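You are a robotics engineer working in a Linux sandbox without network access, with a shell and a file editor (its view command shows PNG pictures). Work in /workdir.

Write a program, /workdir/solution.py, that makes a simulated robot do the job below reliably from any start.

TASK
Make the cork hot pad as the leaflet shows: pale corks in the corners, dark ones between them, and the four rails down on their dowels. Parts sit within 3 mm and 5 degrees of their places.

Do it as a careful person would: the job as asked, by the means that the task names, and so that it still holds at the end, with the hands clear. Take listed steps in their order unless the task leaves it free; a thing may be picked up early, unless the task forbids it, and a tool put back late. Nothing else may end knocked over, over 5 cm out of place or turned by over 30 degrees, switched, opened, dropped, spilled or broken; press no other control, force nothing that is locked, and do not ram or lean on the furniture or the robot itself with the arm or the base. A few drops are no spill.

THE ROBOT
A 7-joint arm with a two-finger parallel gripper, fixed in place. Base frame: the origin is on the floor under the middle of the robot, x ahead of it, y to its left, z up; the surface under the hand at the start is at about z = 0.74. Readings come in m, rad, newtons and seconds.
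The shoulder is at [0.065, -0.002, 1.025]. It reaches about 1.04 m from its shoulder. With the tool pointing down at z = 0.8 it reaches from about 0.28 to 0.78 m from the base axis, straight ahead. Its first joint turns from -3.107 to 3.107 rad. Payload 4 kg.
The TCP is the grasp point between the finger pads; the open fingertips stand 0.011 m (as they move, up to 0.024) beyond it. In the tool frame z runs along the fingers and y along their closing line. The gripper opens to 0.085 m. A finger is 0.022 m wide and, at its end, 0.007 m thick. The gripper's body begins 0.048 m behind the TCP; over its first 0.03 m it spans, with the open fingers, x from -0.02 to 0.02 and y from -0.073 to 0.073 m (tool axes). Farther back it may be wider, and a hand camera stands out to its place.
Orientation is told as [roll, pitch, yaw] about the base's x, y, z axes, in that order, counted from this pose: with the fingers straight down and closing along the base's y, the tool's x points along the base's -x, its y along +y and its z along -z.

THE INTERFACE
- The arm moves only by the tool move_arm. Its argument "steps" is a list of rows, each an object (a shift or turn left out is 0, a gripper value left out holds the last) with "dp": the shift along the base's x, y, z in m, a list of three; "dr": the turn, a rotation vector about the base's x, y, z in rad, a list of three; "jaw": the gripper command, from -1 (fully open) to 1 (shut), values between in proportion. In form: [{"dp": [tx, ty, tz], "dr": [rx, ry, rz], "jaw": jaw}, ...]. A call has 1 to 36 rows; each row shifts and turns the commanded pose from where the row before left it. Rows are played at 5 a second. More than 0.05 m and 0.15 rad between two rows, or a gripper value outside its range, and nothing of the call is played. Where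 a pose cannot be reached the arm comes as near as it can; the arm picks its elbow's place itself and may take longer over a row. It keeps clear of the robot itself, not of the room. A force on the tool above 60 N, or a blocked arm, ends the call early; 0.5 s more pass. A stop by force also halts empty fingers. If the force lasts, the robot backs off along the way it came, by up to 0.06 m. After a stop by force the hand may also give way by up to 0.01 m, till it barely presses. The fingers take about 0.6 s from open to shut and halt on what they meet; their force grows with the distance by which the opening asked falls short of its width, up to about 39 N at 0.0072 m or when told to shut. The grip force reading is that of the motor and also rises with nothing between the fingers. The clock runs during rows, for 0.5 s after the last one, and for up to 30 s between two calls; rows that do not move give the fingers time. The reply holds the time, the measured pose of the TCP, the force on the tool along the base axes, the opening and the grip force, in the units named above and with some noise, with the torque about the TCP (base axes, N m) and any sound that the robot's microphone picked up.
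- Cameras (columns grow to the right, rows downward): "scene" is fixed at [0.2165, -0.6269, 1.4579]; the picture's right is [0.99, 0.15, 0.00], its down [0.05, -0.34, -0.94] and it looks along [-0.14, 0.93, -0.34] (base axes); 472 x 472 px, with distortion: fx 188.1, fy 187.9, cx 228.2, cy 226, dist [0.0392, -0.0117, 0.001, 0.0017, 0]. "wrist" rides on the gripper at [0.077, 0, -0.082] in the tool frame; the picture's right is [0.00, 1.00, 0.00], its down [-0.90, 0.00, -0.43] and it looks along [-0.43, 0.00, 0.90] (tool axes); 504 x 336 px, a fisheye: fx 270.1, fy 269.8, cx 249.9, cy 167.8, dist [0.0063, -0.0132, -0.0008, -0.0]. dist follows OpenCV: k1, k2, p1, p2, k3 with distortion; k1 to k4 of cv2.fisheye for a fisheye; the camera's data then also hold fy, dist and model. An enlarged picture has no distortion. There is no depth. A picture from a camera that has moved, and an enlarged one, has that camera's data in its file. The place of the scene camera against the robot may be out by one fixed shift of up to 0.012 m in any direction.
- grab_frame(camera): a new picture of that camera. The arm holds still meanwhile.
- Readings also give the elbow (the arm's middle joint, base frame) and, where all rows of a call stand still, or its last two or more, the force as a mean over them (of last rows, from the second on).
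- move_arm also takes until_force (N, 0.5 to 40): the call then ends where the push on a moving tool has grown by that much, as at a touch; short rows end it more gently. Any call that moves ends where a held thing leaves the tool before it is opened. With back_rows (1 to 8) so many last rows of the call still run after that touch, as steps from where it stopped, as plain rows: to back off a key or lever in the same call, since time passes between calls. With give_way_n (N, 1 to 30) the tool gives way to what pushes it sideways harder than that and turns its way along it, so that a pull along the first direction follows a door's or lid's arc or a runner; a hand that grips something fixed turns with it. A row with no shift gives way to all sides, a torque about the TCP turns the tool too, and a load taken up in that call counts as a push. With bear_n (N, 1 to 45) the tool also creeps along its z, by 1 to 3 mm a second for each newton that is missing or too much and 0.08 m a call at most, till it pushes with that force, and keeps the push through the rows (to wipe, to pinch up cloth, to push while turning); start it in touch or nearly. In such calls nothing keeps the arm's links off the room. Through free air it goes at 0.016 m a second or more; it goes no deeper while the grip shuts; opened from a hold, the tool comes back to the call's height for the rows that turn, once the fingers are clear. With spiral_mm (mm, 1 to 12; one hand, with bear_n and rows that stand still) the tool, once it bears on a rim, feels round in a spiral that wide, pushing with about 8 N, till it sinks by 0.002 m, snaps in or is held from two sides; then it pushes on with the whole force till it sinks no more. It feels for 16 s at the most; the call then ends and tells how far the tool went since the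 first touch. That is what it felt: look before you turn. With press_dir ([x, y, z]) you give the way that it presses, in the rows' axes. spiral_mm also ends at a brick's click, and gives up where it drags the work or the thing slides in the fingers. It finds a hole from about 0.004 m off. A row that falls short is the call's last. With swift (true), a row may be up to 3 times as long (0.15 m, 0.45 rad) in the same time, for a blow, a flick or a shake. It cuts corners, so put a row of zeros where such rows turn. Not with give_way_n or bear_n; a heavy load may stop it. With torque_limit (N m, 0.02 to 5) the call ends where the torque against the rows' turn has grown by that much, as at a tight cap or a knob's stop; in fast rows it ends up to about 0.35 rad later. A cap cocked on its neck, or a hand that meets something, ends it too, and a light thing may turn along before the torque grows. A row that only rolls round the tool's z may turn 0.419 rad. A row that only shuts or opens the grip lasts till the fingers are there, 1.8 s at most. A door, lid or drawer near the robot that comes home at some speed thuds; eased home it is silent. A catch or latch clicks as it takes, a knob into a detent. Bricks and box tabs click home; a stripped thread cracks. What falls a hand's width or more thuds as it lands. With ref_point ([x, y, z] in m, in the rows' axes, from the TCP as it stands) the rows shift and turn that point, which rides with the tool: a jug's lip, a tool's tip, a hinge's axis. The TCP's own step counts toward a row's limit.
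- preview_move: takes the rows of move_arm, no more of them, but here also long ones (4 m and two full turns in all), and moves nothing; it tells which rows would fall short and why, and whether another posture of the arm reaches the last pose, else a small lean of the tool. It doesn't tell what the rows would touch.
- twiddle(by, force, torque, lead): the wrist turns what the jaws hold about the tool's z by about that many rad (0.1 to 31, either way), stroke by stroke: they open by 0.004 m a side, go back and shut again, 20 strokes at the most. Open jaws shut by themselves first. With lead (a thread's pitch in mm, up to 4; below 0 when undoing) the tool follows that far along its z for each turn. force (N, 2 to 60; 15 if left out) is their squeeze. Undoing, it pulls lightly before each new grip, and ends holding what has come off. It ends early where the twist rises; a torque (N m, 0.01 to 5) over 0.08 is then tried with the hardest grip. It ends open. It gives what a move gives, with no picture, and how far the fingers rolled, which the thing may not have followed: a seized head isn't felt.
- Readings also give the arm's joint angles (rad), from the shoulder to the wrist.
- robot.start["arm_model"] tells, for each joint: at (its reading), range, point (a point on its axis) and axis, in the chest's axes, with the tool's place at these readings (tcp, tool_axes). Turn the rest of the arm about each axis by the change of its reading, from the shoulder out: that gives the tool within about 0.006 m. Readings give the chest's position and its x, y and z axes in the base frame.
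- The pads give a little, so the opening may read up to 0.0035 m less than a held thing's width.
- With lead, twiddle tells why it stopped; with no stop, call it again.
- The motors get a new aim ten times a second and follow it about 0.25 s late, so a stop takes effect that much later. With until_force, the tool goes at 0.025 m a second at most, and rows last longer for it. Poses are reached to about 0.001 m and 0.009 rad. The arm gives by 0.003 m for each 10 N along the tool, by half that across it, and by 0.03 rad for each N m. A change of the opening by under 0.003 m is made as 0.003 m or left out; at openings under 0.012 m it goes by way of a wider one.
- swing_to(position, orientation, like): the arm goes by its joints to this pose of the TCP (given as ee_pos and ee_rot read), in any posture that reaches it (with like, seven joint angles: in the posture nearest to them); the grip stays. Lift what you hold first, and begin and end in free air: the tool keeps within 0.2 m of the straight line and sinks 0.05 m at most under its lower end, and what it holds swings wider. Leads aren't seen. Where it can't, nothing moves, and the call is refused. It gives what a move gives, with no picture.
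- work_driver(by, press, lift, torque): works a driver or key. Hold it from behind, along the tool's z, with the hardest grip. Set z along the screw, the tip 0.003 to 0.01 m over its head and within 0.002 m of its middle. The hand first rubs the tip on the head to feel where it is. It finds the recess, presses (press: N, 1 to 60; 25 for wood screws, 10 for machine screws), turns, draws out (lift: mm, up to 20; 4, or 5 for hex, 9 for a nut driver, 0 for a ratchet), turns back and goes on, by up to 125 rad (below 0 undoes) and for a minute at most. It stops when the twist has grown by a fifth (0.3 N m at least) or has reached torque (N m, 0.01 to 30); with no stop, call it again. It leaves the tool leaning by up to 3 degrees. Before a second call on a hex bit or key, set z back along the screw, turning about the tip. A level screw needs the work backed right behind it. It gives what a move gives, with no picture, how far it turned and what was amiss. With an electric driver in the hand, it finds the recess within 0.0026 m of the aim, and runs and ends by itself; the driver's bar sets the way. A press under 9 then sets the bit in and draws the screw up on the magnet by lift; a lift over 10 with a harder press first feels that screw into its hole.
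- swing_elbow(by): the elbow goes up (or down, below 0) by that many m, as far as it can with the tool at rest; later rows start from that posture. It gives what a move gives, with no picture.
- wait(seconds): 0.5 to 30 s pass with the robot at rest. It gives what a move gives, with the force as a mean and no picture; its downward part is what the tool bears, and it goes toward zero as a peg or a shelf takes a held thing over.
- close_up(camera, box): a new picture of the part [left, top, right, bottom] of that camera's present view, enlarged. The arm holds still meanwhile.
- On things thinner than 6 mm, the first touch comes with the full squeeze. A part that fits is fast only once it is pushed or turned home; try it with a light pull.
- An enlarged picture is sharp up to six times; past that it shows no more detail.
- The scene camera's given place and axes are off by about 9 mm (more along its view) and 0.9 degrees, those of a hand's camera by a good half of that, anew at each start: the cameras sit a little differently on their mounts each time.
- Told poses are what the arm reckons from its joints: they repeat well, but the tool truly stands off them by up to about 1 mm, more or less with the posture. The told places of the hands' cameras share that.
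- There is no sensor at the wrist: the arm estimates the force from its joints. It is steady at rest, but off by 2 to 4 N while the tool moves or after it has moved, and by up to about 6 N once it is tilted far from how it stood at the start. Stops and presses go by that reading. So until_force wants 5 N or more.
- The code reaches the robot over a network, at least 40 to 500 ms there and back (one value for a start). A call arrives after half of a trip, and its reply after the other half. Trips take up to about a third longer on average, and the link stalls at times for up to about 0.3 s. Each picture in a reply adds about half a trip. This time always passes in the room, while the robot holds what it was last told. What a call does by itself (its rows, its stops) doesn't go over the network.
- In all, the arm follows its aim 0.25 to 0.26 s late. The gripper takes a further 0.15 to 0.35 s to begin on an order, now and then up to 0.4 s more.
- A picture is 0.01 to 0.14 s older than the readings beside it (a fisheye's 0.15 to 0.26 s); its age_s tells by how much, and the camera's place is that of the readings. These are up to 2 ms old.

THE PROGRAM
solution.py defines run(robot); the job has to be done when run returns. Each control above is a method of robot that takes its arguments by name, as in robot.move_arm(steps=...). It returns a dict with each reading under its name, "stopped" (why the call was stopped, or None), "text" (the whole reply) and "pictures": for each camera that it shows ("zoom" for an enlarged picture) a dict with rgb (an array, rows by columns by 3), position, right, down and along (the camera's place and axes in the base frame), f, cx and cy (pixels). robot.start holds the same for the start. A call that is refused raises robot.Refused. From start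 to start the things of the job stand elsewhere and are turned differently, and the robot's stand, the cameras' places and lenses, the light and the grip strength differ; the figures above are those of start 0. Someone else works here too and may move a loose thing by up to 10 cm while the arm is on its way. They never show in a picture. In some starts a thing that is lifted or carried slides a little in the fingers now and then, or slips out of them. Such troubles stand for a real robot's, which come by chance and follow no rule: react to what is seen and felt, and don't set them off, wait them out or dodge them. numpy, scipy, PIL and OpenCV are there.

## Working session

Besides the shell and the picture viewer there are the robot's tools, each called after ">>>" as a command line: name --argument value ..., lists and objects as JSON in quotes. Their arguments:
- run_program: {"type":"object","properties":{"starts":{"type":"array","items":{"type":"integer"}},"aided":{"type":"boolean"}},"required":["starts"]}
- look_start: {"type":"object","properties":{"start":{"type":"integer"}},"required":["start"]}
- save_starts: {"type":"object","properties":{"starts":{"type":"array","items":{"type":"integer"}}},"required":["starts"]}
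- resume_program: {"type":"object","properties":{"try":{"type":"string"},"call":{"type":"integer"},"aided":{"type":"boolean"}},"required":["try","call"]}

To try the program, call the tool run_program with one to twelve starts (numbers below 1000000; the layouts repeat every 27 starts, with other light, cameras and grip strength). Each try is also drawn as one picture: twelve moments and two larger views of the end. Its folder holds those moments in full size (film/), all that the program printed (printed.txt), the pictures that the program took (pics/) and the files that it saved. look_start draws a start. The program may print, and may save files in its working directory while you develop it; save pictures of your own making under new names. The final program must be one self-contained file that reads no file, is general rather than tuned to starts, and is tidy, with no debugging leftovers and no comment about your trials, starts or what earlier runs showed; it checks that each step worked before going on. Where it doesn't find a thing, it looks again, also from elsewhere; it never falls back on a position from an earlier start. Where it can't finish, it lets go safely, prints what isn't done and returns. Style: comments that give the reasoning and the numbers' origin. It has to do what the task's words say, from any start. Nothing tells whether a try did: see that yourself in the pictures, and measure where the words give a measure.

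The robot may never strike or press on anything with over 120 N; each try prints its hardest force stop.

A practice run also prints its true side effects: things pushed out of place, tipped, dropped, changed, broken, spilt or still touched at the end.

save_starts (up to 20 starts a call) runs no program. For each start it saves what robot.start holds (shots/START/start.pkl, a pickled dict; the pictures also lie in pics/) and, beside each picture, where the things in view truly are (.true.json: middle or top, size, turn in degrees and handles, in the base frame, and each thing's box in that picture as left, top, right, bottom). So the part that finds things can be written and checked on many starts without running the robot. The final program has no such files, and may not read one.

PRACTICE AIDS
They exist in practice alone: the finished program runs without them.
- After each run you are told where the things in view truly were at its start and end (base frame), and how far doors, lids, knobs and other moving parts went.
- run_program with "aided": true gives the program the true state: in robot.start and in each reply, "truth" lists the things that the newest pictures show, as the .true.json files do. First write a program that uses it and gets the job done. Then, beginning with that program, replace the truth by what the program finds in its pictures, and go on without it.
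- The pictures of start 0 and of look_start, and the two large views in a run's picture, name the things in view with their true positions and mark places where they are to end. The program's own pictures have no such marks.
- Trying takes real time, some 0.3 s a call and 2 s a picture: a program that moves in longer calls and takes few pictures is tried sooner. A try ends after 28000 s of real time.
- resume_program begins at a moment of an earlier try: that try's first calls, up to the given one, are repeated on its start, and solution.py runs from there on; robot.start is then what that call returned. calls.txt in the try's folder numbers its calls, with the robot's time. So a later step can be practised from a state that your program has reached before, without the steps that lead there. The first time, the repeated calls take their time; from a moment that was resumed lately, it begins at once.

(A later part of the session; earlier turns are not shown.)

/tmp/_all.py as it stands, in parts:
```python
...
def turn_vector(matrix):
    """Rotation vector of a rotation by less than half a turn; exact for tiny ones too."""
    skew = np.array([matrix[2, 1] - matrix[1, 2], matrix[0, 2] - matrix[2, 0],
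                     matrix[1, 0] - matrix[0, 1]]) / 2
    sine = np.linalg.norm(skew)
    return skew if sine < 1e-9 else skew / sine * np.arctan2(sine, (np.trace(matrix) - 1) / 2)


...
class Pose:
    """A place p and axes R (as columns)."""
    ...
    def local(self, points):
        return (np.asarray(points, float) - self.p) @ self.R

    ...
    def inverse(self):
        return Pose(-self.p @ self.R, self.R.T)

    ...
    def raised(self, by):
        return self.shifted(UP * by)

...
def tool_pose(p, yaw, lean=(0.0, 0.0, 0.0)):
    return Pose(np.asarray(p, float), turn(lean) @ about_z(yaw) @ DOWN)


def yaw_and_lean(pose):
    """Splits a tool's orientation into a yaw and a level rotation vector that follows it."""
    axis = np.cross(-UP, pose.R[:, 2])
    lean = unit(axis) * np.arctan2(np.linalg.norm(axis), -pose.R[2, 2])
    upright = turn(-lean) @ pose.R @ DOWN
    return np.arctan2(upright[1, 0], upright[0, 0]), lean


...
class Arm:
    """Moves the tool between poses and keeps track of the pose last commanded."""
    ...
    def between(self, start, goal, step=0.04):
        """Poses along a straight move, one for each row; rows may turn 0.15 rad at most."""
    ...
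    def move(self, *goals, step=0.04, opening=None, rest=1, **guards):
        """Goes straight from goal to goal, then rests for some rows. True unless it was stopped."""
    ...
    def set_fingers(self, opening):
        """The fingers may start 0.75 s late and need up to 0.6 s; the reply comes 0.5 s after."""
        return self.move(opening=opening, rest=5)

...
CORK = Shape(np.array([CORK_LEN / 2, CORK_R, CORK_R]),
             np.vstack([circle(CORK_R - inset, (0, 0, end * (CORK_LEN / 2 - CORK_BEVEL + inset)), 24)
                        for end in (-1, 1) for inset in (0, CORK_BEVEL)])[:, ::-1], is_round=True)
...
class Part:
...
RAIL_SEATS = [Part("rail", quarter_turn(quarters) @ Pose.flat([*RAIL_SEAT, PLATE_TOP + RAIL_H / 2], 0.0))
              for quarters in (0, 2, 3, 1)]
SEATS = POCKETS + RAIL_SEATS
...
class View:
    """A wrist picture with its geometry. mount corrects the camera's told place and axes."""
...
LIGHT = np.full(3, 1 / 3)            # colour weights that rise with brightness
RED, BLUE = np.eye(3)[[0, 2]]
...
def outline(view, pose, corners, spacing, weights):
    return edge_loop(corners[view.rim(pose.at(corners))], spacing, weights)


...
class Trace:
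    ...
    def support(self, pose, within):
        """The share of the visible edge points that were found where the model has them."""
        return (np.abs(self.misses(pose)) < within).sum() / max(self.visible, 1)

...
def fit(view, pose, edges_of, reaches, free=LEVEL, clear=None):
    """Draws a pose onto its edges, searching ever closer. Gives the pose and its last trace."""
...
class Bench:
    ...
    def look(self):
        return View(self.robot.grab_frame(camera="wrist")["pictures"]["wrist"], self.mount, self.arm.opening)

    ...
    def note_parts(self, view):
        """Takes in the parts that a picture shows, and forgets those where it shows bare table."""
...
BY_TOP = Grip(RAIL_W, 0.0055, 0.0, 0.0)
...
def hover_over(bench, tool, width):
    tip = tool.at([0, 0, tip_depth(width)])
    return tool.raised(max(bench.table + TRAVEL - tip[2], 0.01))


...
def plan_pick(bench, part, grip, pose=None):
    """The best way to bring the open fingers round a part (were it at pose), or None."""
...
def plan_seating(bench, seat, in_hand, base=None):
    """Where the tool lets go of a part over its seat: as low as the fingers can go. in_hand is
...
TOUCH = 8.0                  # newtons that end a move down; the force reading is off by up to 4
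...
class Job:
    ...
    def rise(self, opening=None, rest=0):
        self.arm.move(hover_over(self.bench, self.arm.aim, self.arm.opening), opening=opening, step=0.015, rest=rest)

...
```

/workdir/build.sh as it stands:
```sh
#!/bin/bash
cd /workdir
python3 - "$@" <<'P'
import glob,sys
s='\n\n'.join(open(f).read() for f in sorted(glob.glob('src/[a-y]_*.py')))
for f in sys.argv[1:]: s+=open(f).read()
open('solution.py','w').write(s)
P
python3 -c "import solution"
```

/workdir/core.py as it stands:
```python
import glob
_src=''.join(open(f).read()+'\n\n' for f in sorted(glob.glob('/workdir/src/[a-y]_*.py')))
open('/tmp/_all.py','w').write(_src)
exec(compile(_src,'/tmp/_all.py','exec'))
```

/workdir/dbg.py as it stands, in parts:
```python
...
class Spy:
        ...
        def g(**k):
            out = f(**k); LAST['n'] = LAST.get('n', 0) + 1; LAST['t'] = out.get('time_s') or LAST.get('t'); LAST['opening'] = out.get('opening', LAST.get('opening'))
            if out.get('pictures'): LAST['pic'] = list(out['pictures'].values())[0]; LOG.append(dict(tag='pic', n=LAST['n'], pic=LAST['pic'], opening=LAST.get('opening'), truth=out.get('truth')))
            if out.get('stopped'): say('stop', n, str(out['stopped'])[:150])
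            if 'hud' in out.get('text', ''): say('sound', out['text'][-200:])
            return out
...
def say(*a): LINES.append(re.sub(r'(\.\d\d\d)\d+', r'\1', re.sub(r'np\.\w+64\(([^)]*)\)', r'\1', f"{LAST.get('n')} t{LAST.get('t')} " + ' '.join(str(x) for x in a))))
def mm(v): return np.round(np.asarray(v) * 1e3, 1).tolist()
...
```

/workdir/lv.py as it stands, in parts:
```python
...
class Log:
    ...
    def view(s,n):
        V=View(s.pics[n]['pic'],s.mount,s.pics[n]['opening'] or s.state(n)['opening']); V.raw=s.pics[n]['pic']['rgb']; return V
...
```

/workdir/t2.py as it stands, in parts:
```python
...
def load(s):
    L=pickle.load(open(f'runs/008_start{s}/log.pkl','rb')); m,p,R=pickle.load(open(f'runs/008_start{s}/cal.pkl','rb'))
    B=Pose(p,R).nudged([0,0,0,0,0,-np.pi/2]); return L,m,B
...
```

View /workdir/v/m.png

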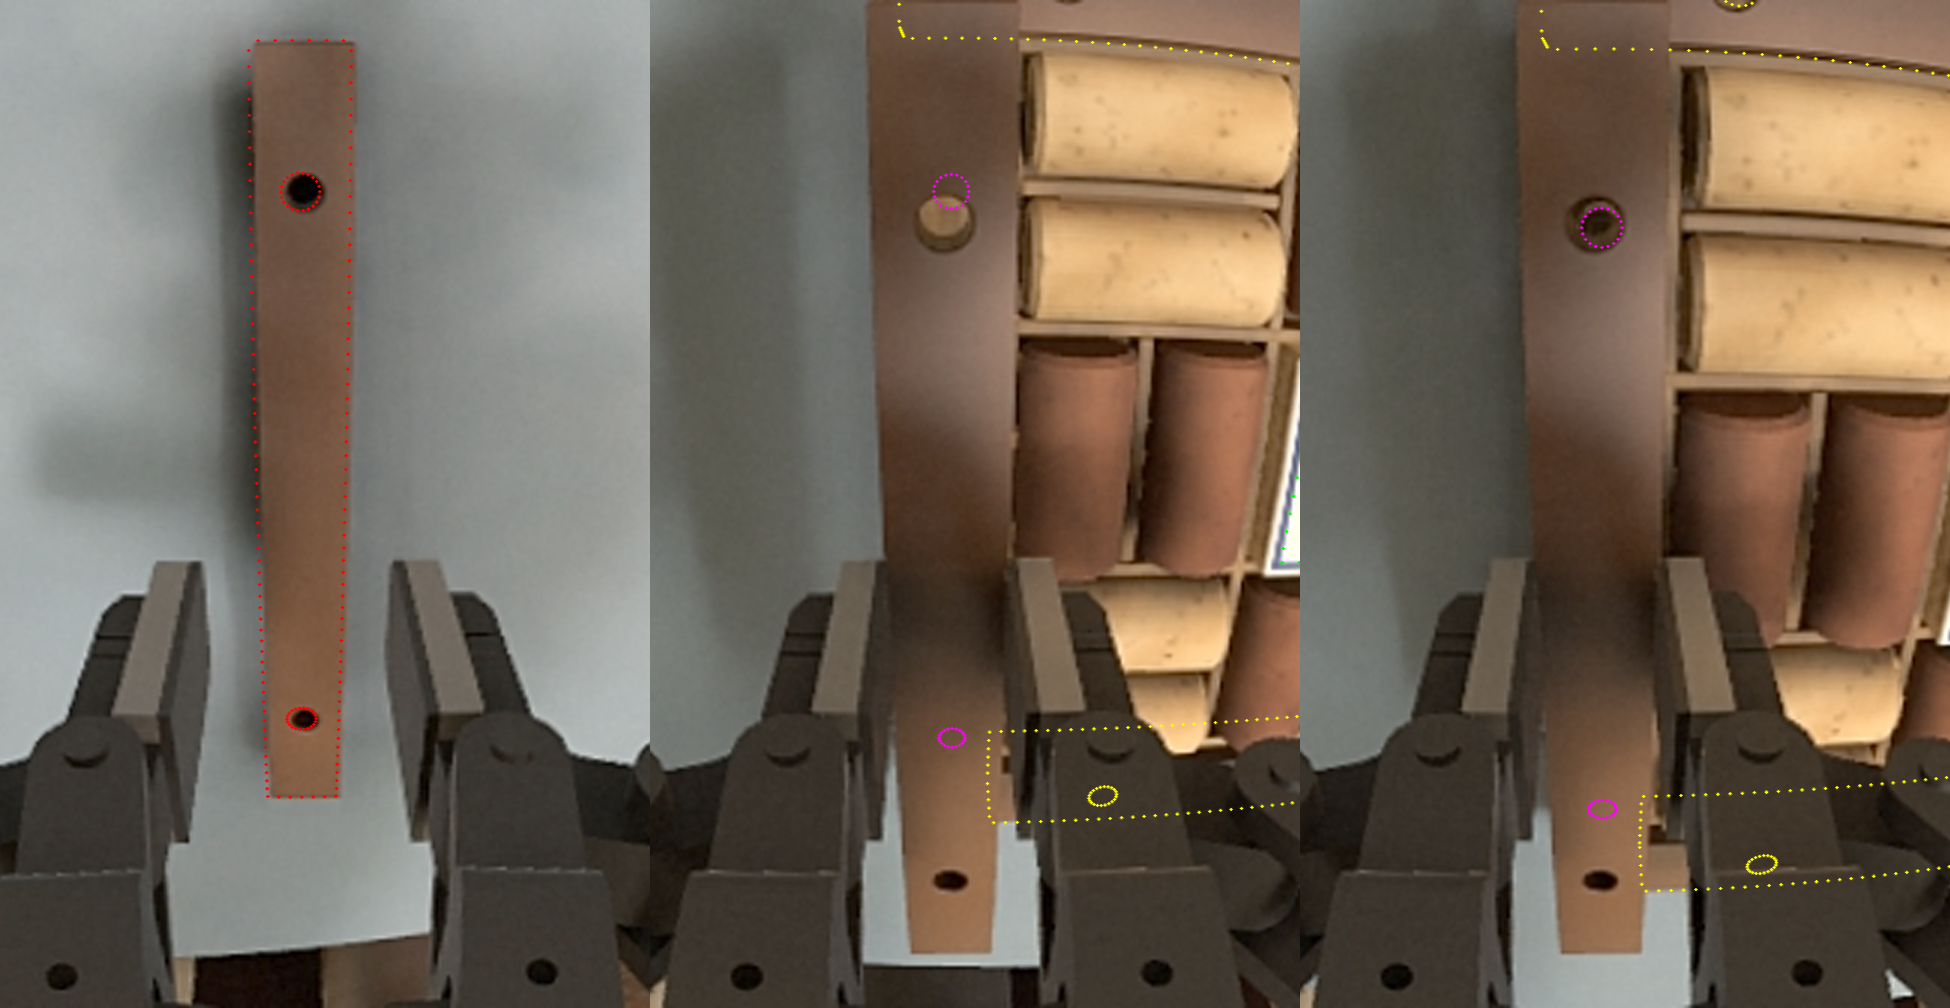

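```bash
cd /workdir && cat > t15.py <<'E'
from lv import *
for run in ('013_start6','013_start15','013_start3'):
    G=Log(run); o=[]; print(run,mm(G.mount))
    last=None
    for e in G.L:
        if e['tag']=='gripped': last=e['n']
        if e['tag']=='hover' and last:
            V=G.view(e['n']); H=Pose(*e['in_hand']); israil=e['seat'][0][2]<.019; last=None
            if israil: p,t=fit(V,V.tool@H,raised_rail_edges,(.005,.003,.002,.001),[0,2,4])
            else: p,t=fit(V,V.tool@H,lambda v,p: outline(v,p,CORK.corners,.002,LIGHT if p is not None and e['seat'][1][0,0]>.5 else -BLUE),(.003,.002,.001),[1])
            o.append(('R' if israil else '')+str(mm((V.tool.inverse()@p).p-H.p)[0]))
    print(' '.join(o))
E
python3 t15.py; grep -n 'rail in hand\|gripped rail' runs/013_start3/log.txt | cut -c1-90 | head -20; sed -n 309,318p runs/013_start6/calls.txt
```

```text
013_start6 [0.2, 8.2, 3.5, -11.1, 5.5, 6.7]
-2.0 -2.8 -2.2 -3.0 -2.6 -1.9 -3.0 -2.9 -4.1 -2.0 -0.1 -2.0 -2.1 0.0 -0.3 -1.8 R-0.5 R-1.9 R2.7 R-3.5 R-2.8 R-3.0 R-2.7
013_start15 [-0.1, -1.6, -0.6, 3.1, 3.8, 2.7]
-0.3 0.8 0.8 0.7 -1.4 -0.5 0.3 -1.3 -3.2 -2.8 -0.9 -0.7 -0.6 -0.9 -2.7 0.1 R-0.4 R-1.6 R-0.5 R-1.1 R-0.9 R-1.1 R-1.6
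013_start3 [2.1, 6.9, 5.6, 2.1, -2.8, -0.0]
0.0 -1.5 -1.4 -1.6 -2.1 1.3 -1.6 -1.0 -2.6 1.0 1.7 -2.0 -0.2 2.1 -2.3 -1.0 R-0.3 R-0.4 R0.3 R-1.1
115:244 t366.0 gripped rail [-37.6, -148.2, 8.0] w 18.0 lean 0.0 play 10.0 open 18.0 F [-1
118:247 t369.3 rail in hand [0.3, 0.0, 0.8] [-0.    0.09  0.  ] 0.88
119:249 t370.9 rail in hand [0.0, -0.0, -0.0] [-0.   0.1 -0. ] 0.73
129:264 t394.5 gripped rail [63.7, -210.6, 8.0] w 18.0 lean 0.0 play 10.0 open 18.0 F [-2.
132:267 t399.5 rail in hand [0.4, -0.0, 0.6] [0.   0.24 0.  ] 0.93
133:269 t401.2 rail in hand [0.1, -0.0, 0.2] [-0.    0.49  0.  ] 0.95
142:285 t427.3 gripped rail [359.8, 26.7, 8.0] w 18.0 lean 0.0 play 10.0 open 18.0 F [-1.4
145:288 t434.7 rail in hand [-0.3, 0.0, 0.6] [-0.    0.41  0.  ] 0.82
146:290 t436.3 rail in hand [0.1, -0.0, -0.1] [-0.   0.4  0. ] 0.64
156:316 t481.6 gripped rail [-329.9, 34.0, 8.0] w 18.0 lean 0.0 play 10.0 open 18.0 F [-1.
159:319 t487.4 rail in hand [-1.1, 0.0, 0.2] [ 0.   -0.03 -0.  ] 0.75
160:321 t489.2 rail in hand [0.0, 0.0, -0.1] [0.   0.03 0.  ] 0.56
167:328 t500.6 rail in hand [0.0, 0.0, 0.1] [ 0.   -0.35  0.  ] 0.69
168:330 t502.5 rail in hand [0.0, 0.0, -0.1] [ 0.  -0.3 -0. ] 0.57
309 488.0 s move_arm
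310 491.6 s move_arm
311 491.7 s grab_frame
312 493.4 s move_arm
313 495.6 s move_arm
314 497.8 s move_arm
315 499.1 s move_arm
316 503.6 s move_arm
317 503.6 s grab_frame
318 505.4 s move_arm
```

```bash
cd /workdir && cat > res.py <<'E'


# ---- resume helper (dev)
def restored(robot, run, n, start):
    import glob
    L = pickle.load(open(glob.glob(f'/workdir/runs/{run}*')[0] + '/log.pkl', 'rb'))
    s0 = pickle.load(open(f'/workdir/shots/{start % 27}/start.pkl', 'rb'))
    robot.start = {**s0, **robot.start}
    job = Job(robot); B = job.bench
    e = [e for e in L if 'mount' in e and e['n'] <= n][-1]
    B.mount = e['mount']; B.base = Pose(*e['base'])
    B.seated = [s for s in SEATS if any(np.allclose(s.pose.p, p) for k, p, R in e['seated'])]; B.loose = [Part(k, Pose(p, R)) for k, p, R in e['loose']]
    B.fences = e.get('fences', []); B.borders = [Pose(*b) for b in e.get('borders', [])]
    yaw, lean = yaw_and_lean(job.arm.aim); job.arm.aim = tool_pose(job.arm.aim.p, yaw, lean * (np.linalg.norm(lean) > 0.01))
    return job, L
E
sed -i 's/e = dict(tag=tag, n=LAST.get(.n.), mount=B.mount,/e = dict(tag=tag, n=LAST.get("n"), fences=B.fences, borders=[(b.p, b.R) for b in B.borders], mount=B.mount,/' dbg.py
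cat > x7.py <<'E'
def _run(robot):
    job, L = restored(robot, '013_start6', 311, 6); A, B = job.arm, job.bench
    B.seated.append(RAIL_SEATS[1]) if RAIL_SEATS[1] not in B.seated else None
    part = min(B.loose, key=lambda p: np.linalg.norm(p.pose.p - A.aim.p)); B.note_parts(B.look())
    reach = plan_pick(B, part, BY_TOP); H = reach.tool.inverse() @ part.pose
    def rep(tag, held=True):
        V = B.look(); g = V.tool @ H if held else part.pose
        p, t = fit(V, g, rail_edges, (.005, .003, .002, .001), [0, 1, 2, 4, 5]); d = g.inverse() @ p
        say(tag, mm(d.p), np.degrees(turn_vector(d.R)).round(2), round(t.support(p, .0005), 2), 'toolerr', mm(A.aim.local(V.tool.p)), np.degrees(turn_vector(A.aim.R.T @ V.tool.R)).round(2))
    rep('hover', False)
    A.move(hover_over(B, reach.tool, .018).raised(-0.015), opening=reach.opening, rest=2); rep('lower', False)
    A.move(reach.tool, step=0.005, until_force=TOUCH); rep('at', False)
    A.set_fingers(.009); rep('shut', False); rep('shut in hand')
    B.held = Part('rail', H); B.loose.remove(part); job.taken = part, reach
    job.rise(rest=2); rep('risen')
    robot.wait(seconds=3); rep('waited')
    r = plan_seating(B, RAIL_SEATS[2], H); G = hover_over(B, r.tool, .018); P = A.between(A.aim, G, .025)
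    for k in (1, 2, 3): A.move(P[len(P) * k // 4], step=.025, rest=2); rep(f'way {k}')
    A.move(G, step=.025, rest=2); rep('over')
E
./build.sh dbg.py res.py x7.py
```

```text
(no output)
```

>>> resume_program --try "013_start6" --call 310

```text
start 6: the program ran to its end; ended at 512 s after 21 calls; force stops 0; side effects: ct rail3 is still touched; picture: runs/014_start6/film.png
truly, at the start (base frame, m): hot pad base middle [0.567, 0.453, 0.754], turned -43.0 degrees; frame rail middle [0.504, 0.306, 0.748], turned -40.0 degrees; frame rail middle [0.387, 0.327, 0.748], turned -58.0 degrees; frame rail middle [0.31, 0.688, 0.748], turned 32.0 degrees; frame rail middle [0.741, 0.156, 0.748], turned 35.0 degrees; pale wine cork middle [0.755, 0.265, 0.751], turned -87.0 degrees; pale wine cork middle [0.401, 0.521, 0.751], turned -46.0 degrees; pale wine cork middle [0.449, 0.633, 0.751], turned -51.0 degrees; pale wine cork middle [0.579, 0.13, 0.751], turned -30.0 degrees; pale wine cork middle [0.36, 0.578, 0.751], turned -64.0 degrees; pale wine cork middle [0.397, 0.413, 0.751], turned 111.0 degrees; pale wine cork middle [0.534, 0.625, 0.751], turned -40.0 degrees; pale wine cork middle [0.632, 0.313, 0.751], turned -53.0 degrees; dark wine cork middle [0.756, 0.418, 0.751], turned -47.0 degrees; dark wine cork middle [0.375, 0.489, 0.751], turned -45.0 degrees; dark wine cork middle [0.3, 0.436, 0.751], turned -29.0 degrees
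truly, at the end (base frame, m): hot pad base middle [0.529, 0.412, 0.754], turned -42.0 degrees; frame rail middle [0.477, 0.341, 0.758], turned -42.0 degrees; frame rail middle [0.581, 0.484, 0.758], turned -42.0 degrees; frame rail middle [0.31, 0.688, 0.748], turned 32.0 degrees; frame rail middle [0.457, 0.465, 0.797], turned 48.0 degrees; pale wine cork middle [0.594, 0.406, 0.761], turned -42.0 degrees; pale wine cork middle [0.534, 0.496, 0.761], turned -42.0 degrees; pale wine cork middle [0.541, 0.349, 0.761], turned -42.0 degrees; pale wine cork middle [0.611, 0.426, 0.761], turned -42.0 degrees; pale wine cork middle [0.465, 0.419, 0.761], turned -43.0 degrees; pale wine cork middle [0.516, 0.476, 0.761], turned 138.0 degrees; pale wine cork middle [0.524, 0.329, 0.761], turned -42.0 degrees; pale wine cork middle [0.447, 0.4, 0.761], turned -42.0 degrees; dark wine cork middle [0.559, 0.386, 0.761], turned -132.0 degrees; dark wine cork middle [0.481, 0.456, 0.761], turned -132.0 degrees; dark wine cork middle [0.555, 0.46, 0.761], turned 47.0 degrees
```

```bash
cd /workdir && cut -c1-170 runs/014_start6/log.txt
```

```text
2 tNone hover [0.0, -0.1, 0.1] [ 0.   -0.3  -0.04] 0.98 toolerr [2.6, -0.9, 0.9] [0.02 0.15 0.01]
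4 t493.6 lower [-0.3, 0.1, 0.5] [ 0.   -0.38  0.01] 1.0 toolerr [2.6, -0.5, 1.0] [ 0.04  0.14 -0.13]
6 t496.0 at [-0.2, -0.1, 0.6] [-0.   -0.38 -0.03] 0.98 toolerr [2.5, -0.8, 0.8] [ 0.02  0.13 -0.13]
8 t498.1 shut [-0.2, 0.7, 0.4] [ 0.   -0.22  0.2 ] 0.97 toolerr [2.6, -0.9, 0.5] [ 0.01  0.17 -0.13]
9 t498.1 shut in hand [-2.9, -0.2, 0.9] [ 0.   -0.05  0.06] 0.95 toolerr [2.5, -0.8, 0.5] [ 0.02  0.15 -0.13]
11 t500.2 risen [3.0, -0.4, 2.7] [0.   2.31 0.24] 0.7 toolerr [2.7, -1.0, 0.7] [ 0.03  0.14 -0.12]
13 t503.9 waited [3.0, -0.4, 2.7] [0.   2.36 0.23] 0.7 toolerr [2.7, -1.0, 0.7] [ 0.03  0.14 -0.11]
15 t506.1 way 1 [2.9, -0.4, 2.6] [0.   2.38 0.23] 0.69 toolerr [3.1, -0.2, 0.9] [ 0.31 -0.21  0.04]
17 t508.0 way 2 [2.9, -0.4, 2.7] [0.   2.4  0.26] 0.55 toolerr [2.9, -0.4, 0.2] [ 0.32 -0.13 -0.03]
19 t510.0 way 3 [-2.6, -0.3, 1.2] [-0.   -0.16  0.09] 0.76 toolerr [2.8, -0.3, 1.1] [ 0.32 -0.16 -0.18]
21 t511.9 over [-3.2, -0.3, 0.4] [0.   0.14 0.1 ] 0.69 toolerr [2.1, -0.2, 0.8] [-0.05 -0.12  0.09]
```

```bash
cd /workdir && cat > t16.py <<'E'
from lv import *
for s in range(0,27,2):
    st=pickle.load(open(f'shots/{s}/start.pkl','rb'))
    class R: start=st
    A=Arm(R); V=View(st['pictures']['wrist'],np.zeros(6),.085); d=A.pose.inverse()@V.tool
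    print(s,mm(d.p),np.degrees(turn_vector(d.R)).round(2),end=' | ')
print()
print({k:v for k,v in st['pictures']['wrist'].items() if k!='rgb'})
G=Log('013_start6'); L=[e for e in G.L if e['tag']=='hover']
print(open(glob.glob('runs/013_start6/calls.txt')[0]).read()[:200]); import os; print(os.listdir('runs/013_start6'))
E
python3 t16.py
```

```text
0 [-0.1, 0.1, 0.0] [-0.01  0.01  0.1 ] | 2 [0.6, -0.7, 0.1] [0.07 0.07 0.02] | 4 [1.3, 0.2, 0.1] [-0.03  0.04 -0.01] | 6 [2.1, 0.6, 1.0] [-0.02  0.01  0.06] | 8 [1.0, -0.0, 0.1] [ 0.05 -0.    0.03] | 10 [0.9, -0.9, 0.3] [-0.03  0.05 -0.04] | 12 [0.4, -1.0, 0.3] [-0.01  0.07  0.12] | 14 [-0.1, 0.4, 0.6] [-0.1   0.06  0.01] | 16 [0.7, -0.8, 0.1] [0.05 0.04 0.02] | 18 [1.0, -0.4, 0.3] [0.13 0.09 0.06] | 20 [-0.0, 0.4, 0.4] [ 0.07  0.06 -0.05] | 22 [0.6, -0.8, 0.1] [ 0.04 -0.09  0.06] | 24 [-1.2, 0.4, 3.2] [ 0.09  0.1  -0.05] | 26 [0.6, -0.7, 0.3] [-0.03 -0.01  0.03] | 
{'position': array([0.36, 0.3 , 1.09]), 'right': array([-0.,  1.,  0.]), 'down': array([0.9 , 0.  , 0.43]), 'along': array([ 0.43,  0.  , -0.9 ]), 'f': 270.1, 'cx': 249.9, 'cy': 167.8, 'fy': 269.8, 'dist': array([ 0.01, -0.01, -0.  , -0.  ]), 'model': 'fisheye', 'age_s': 0.217}
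1 0.1 s grab_frame
2 14.4 s swing_to
3 15.6 s move_arm
4 15.6 s grab_frame
5 19.5 s move_arm
6 19.5 s grab_frame
7 21.2 s move_arm
8 21.2 s grab_frame
9 25.1 s move_arm
10 25.2 s grab_frame
11 27.1 s 
['log.txt', 'film', 'calls.txt', 'solution.py', 'printed.txt', 'pics', 'log.pkl', 'film.png']
```

```bash
cd /workdir && cat build.sh && wc -l src/* && cat src/a_head.py src/b_arm.py
```

```text
#!/bin/bash
cd /workdir
python3 - "$@" <<'P'
import glob,sys
s='\n\n'.join(open(f).read() for f in sorted(glob.glob('src/[a-y]_*.py')))
for f in sys.argv[1:]: s+=open(f).read()
open('solution.py','w').write(s)
P
python3 -c "import solution"
  135 src/a_head.py
  127 src/b_arm.py
  178 src/c_view.py
  202 src/d_fit.py
   82 src/e_parts.py
  221 src/f_bench.py
  154 src/g_plan.py
  345 src/h_job.py
 1444 total
"""Assemble the cork hot pad: sixteen corks into their pockets, four rails onto their dowels.

Everything is found with the wrist camera, whose mount is first calibrated on the base's centre
tile. Each part is looked at again just before it is taken, the base just before a part is set
down, and each part once more when it is in place. Lengths are in metres, angles in radians.
"""
from dataclasses import dataclass

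import cv2
import numpy as np
from scipy.optimize import least_squares
from scipy.stats import siegelslopes

# ---- The kit, measured in enlarged pictures. Heights count from the table. The base's frame has
# ---- x along the pale corks, to the right, and y away from the robot.
PLATE_HALF, PLATE_TOP, PLATE_BEVEL = 0.098, 0.010, 0.00085
CELL, WALL, WALL_TOP = 0.052, 0.0025, 0.020
TILE_HALF, TILE_TOP, BORDER_HALF = 0.0235, 0.028, 0.02024
DOT_OFFSET, BLUE_DOT_R, YELLOW_DOT_R = 0.01245, 0.00525, 0.00577
DOWEL_R, DOWEL_TOP = 0.003, 0.024
CORK_LEN, CORK_R, CORK_BEVEL = 0.045, 0.0105, 0.001
RAIL_LEN, RAIL_W, RAIL_H, RAIL_BEVEL = 0.176, 0.018, 0.016, 0.0003
HOLE_OFFSET, HOLE_R = 0.060, 0.0035
RAIL_SEAT = (0.009, -0.0885)      # middle of the front rail; the others follow as a pinwheel
LEAFLET_SLOPE = np.radians(27)    # it stands behind the base and leans back by about 30 degrees

# ---- The robot, from its data sheet.
TABLE_GUESS = 0.74                # only a first value; the calibration measures the table
DOWN = np.diag([-1.0, 1.0, -1.0])  # tool axes with the fingers straight down and yaw 0
UP = np.array([0.0, 0.0, 1.0])
CAMERA_AT = np.array([0.0765, 0.0, -0.0817])
CAMERA_AXES = np.array([[0, 1, 0], [-0.9027, 0, -0.4303], [-0.4303, 0, 0.9027]]).T
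MAX_OPENING = 0.085
FINGER_WIDTH = 0.022


class Trouble(Exception):
    """A step did not work and cannot be mended where it happened."""


# ------------------------------------------------------------------------------------ geometry

def turn(vector):
    """Rotation matrix of a rotation vector."""
    return cv2.Rodrigues(np.asarray(vector, float))[0]


def turn_vector(matrix):
    """Rotation vector of a rotation by less than half a turn; exact for tiny ones too."""
    skew = np.array([matrix[2, 1] - matrix[1, 2], matrix[0, 2] - matrix[2, 0],
                     matrix[1, 0] - matrix[0, 1]]) / 2
    sine = np.linalg.norm(skew)
    return skew if sine < 1e-9 else skew / sine * np.arctan2(sine, (np.trace(matrix) - 1) / 2)


def about_z(angle):
    return turn([0.0, 0.0, angle])


def heading(angle):
    return np.array([np.cos(angle), np.sin(angle), 0.0])


def unit(v):
    return v / np.maximum(np.linalg.norm(v, axis=-1, keepdims=True), 1e-12)


def wrap(angle, period=2 * np.pi):
    return (angle + period / 2) % period - period / 2


@dataclass(frozen=True)
class Pose:
    """A place p and axes R (as columns)."""
    p: np.ndarray
    R: np.ndarray

    @staticmethod
    def flat(p, yaw):
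        return Pose(np.asarray(p, float), about_z(yaw))

    @property
    def yaw(self):
        return np.arctan2(self.R[1, 0], self.R[0, 0])

    def at(self, points):
        """Outer coordinates of points given in this frame."""
        return np.asarray(points, float) @ self.R.T + self.p

    def local(self, points):
        return (np.asarray(points, float) - self.p) @ self.R

    def __matmul__(self, other):
        return Pose(self.at(other.p), self.R @ other.R)

    def inverse(self):
        return Pose(-self.p @ self.R, self.R.T)

    def shifted(self, by):
        return Pose(self.p + by, self.R)

    def raised(self, by):
        return self.shifted(UP * by)

    def swung(self, vector, about):
        """This pose turned by a rotation vector about a point."""
        rotation = turn(vector)
        return Pose(about + rotation @ (self.p - about), rotation @ self.R)

    def nudged(self, step):
        """This pose shifted by step[:3] and turned by step[3:], both in its own axes."""
        return self @ Pose(np.asarray(step[:3], float), turn(step[3:]))


def quarter_turn(quarters):
    return Pose.flat(np.zeros(3), quarters * np.pi / 2)


def tool_pose(p, yaw, lean=(0.0, 0.0, 0.0)):
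    return Pose(np.asarray(p, float), turn(lean) @ about_z(yaw) @ DOWN)


def yaw_and_lean(pose):
    """Splits a tool's orientation into a yaw and a level rotation vector that follows it."""
    axis = np.cross(-UP, pose.R[:, 2])
    lean = unit(axis) * np.arctan2(np.linalg.norm(axis), -pose.R[2, 2])
    upright = turn(-lean) @ pose.R @ DOWN
    return np.arctan2(upright[1, 0], upright[0, 0]), lean


def tip_depth(opening):
    """How far the fingertips stand beyond the TCP. They swing on 57 mm links, from 11 mm when
    open to 24 mm when shut; touching down at five openings bears this curve out to 0.3 mm."""
    return np.sqrt(0.05715 ** 2 - (opening / 2 - 0.0058) ** 2) - 0.0329


# ----------------------------------------------------------------------------------------- arm

class Arm:
    """Moves the tool between poses and keeps track of the pose last commanded."""

    REACH = 0.722            # shoulder to wrist; the stretched arm has 0.735
    DEAD_ZONE = np.radians(25)   # joint 7 ends where the camera faces the robot's own axis

    def __init__(self, robot):
        self.robot = robot
        self.model = {key: np.array(value) for key, value in robot.start["arm_model"].items()}
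        self.chest = np.array(robot.start["chest position"])
        points = self.model["point"]
        self.shoulder = self.chest + [points[0][0], points[0][1], points[1][2]]
        self.hand_length = np.linalg.norm(self.model["tcp"] - points[5])
        self._read(robot.start)
        self.aim = self.pose

    def _read(self, reply):
        roll, pitch, yaw = reply["ee_rot"]
        rotation = about_z(yaw) @ turn([0, pitch, 0]) @ turn([roll, 0, 0]) @ DOWN
        self.pose = Pose(np.array(reply["ee_pos"], float), rotation)
        self.joints = np.array(reply["joint angles"], float)
        self.opening = reply["opening"]
        self.force = np.array(reply.get("mean force", reply["ft_force"]), float)
        self.stopped = reply["stopped"]

    def wrist(self, pose):
        """The wrist's centre, seen from the shoulder."""
        return pose.p - self.hand_length * pose.R[:, 2] - self.shoulder

    def azimuth(self, point):
        return np.arctan2(point[1] - self.shoulder[1], point[0] - self.shoulder[0])

    def winding(self, pose):
        """The tool's yaw, unwrapped so that moving between two values never passes joint 7's end."""
        azimuth = self.azimuth(self.wrist(pose) + self.shoulder)
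        return azimuth - (azimuth - yaw_and_lean(pose)[0]) % (2 * np.pi), azimuth

    def in_reach(self, pose):
        return 0.27 < np.linalg.norm(self.wrist(pose)) <= self.REACH

    def can_take(self, pose):
        yaw, azimuth = self.winding(pose)
        return self.in_reach(pose) and abs(wrap(yaw - azimuth)) > self.DEAD_ZONE

    def leaned_into_reach(self, pose, about, axis=None, limit=0.7, rise=0.0):
        """The pose leaned as little as needed about a point (and about a given axis, if any) so
        that it is in reach, also when raised by rise. None if no lean up to limit will do."""
        outward = heading(self.azimuth(about))
        best_axis = np.cross(outward, UP)
        axis = best_axis if axis is None else axis * np.copysign(1.0, axis @ best_axis)
        for angle in np.arange(0.0, limit + 1e-6, 0.01):
            leaned = pose.swung(axis * angle, about)
            if self.in_reach(leaned) and self.in_reach(leaned.raised(rise)):
                return leaned
        return None

    def between(self, start, goal, step=0.04):
        """Poses along a straight move, one for each row; rows may turn 0.15 rad at most."""
        (yaw0, _), (yaw1, _) = self.winding(start), self.winding(goal)
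        lean0, lean1 = yaw_and_lean(start)[1], yaw_and_lean(goal)[1]
        angle = abs(yaw1 - yaw0) + np.linalg.norm(lean1 - lean0)
        count = int(max(np.linalg.norm(goal.p - start.p) / step, angle / min(0.14, 5 * step))) + 1
        return [tool_pose(start.p + t * (goal.p - start.p), yaw0 + t * (yaw1 - yaw0),
                          lean0 + t * (lean1 - lean0)) for t in np.arange(1, count + 1) / count]

    def move(self, *goals, step=0.04, opening=None, rest=1, **guards):
        """Goes straight from goal to goal, then rests for some rows. True unless it was stopped."""
        poses = [self.aim]
        for goal in goals:
            poses += self.between(poses[-1], goal, step)
        poses += [poses[-1]] * rest
        rows = [{"dp": (b.p - a.p).tolist(), "dr": turn_vector(b.R @ a.R.T).tolist()}
                for a, b in zip(poses, poses[1:])]
        if opening is not None:
            rows[0]["jaw"] = float(np.clip(1 - 2 * opening / MAX_OPENING, -1, 1))
        for first in range(0, len(rows), 36):
            self._read(self.robot.move_arm(steps=rows[first:first + 36], **guards))
            self.aim = poses[min(first + 36, len(rows))]
            if self.stopped or (not guards and np.linalg.norm(self.pose.p - self.aim.p) > 0.012):
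                self.aim = self.pose
                self.stopped = self.stopped or "fell short"
                return False
        return True

    def settle(self):
        """Lets the reckoned aim follow the readings a little, in free air, so it cannot drift.
        Single readings scatter about the aim by 0.3 mm and a quarter of a degree."""
        error = np.r_[self.aim.local(self.pose.p), turn_vector(self.aim.R.T @ self.pose.R)]
        self.aim = self.aim.nudged(0.2 * error)

    def set_fingers(self, opening):
        """The fingers may start 0.75 s late and need up to 0.6 s; the reply comes 0.5 s after."""
        return self.move(opening=opening, rest=5)

    def forward(self, joints):
        pose = Pose(np.zeros(3), np.eye(3))
        for axis, point, angle in zip(self.model["axis"], self.model["point"], joints - self.model["at"]):
            rotation = turn(unit(axis) * angle)
            pose = pose @ Pose(point - rotation @ point, rotation)
        return (pose @ Pose(self.model["tcp"], self.model["tool_axes"].T)).shifted(self.chest)

    def swing(self, goal):
        """Goes by the joints into the plain elbow-up posture at goal. For free air only."""
        yaw, azimuth = self.winding(goal)

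        def miss(joints):
            pose = self.forward(joints)
            return np.r_[pose.p - goal.p, 0.3 * (pose.R - goal.R).ravel(), 0.01 * joints[2]]

        like = least_squares(miss, [azimuth, 0.6, 0, 1.3, 0, 1.2, np.pi + yaw - azimuth]).x
        r = goal.R @ DOWN
        angles = [np.arctan2(r[2, 1], r[2, 2]), -np.arcsin(r[2, 0]), np.arctan2(r[1, 0], r[0, 0])]
        self._read(self.robot.swing_to(position=goal.p.tolist(), like=like.tolist(),
                                       orientation=[float(a) for a in angles]))
        self.aim = self.pose if self.stopped else goal

    def raise_elbow(self):
        """Turning the tool lets the elbow wander sideways; this brings it back on top."""
        if abs(self.joints[2]) > 0.6:
            try:
                self._read(self.robot.swing_elbow(by=0.2))
            except self.robot.Refused:
                pass
```

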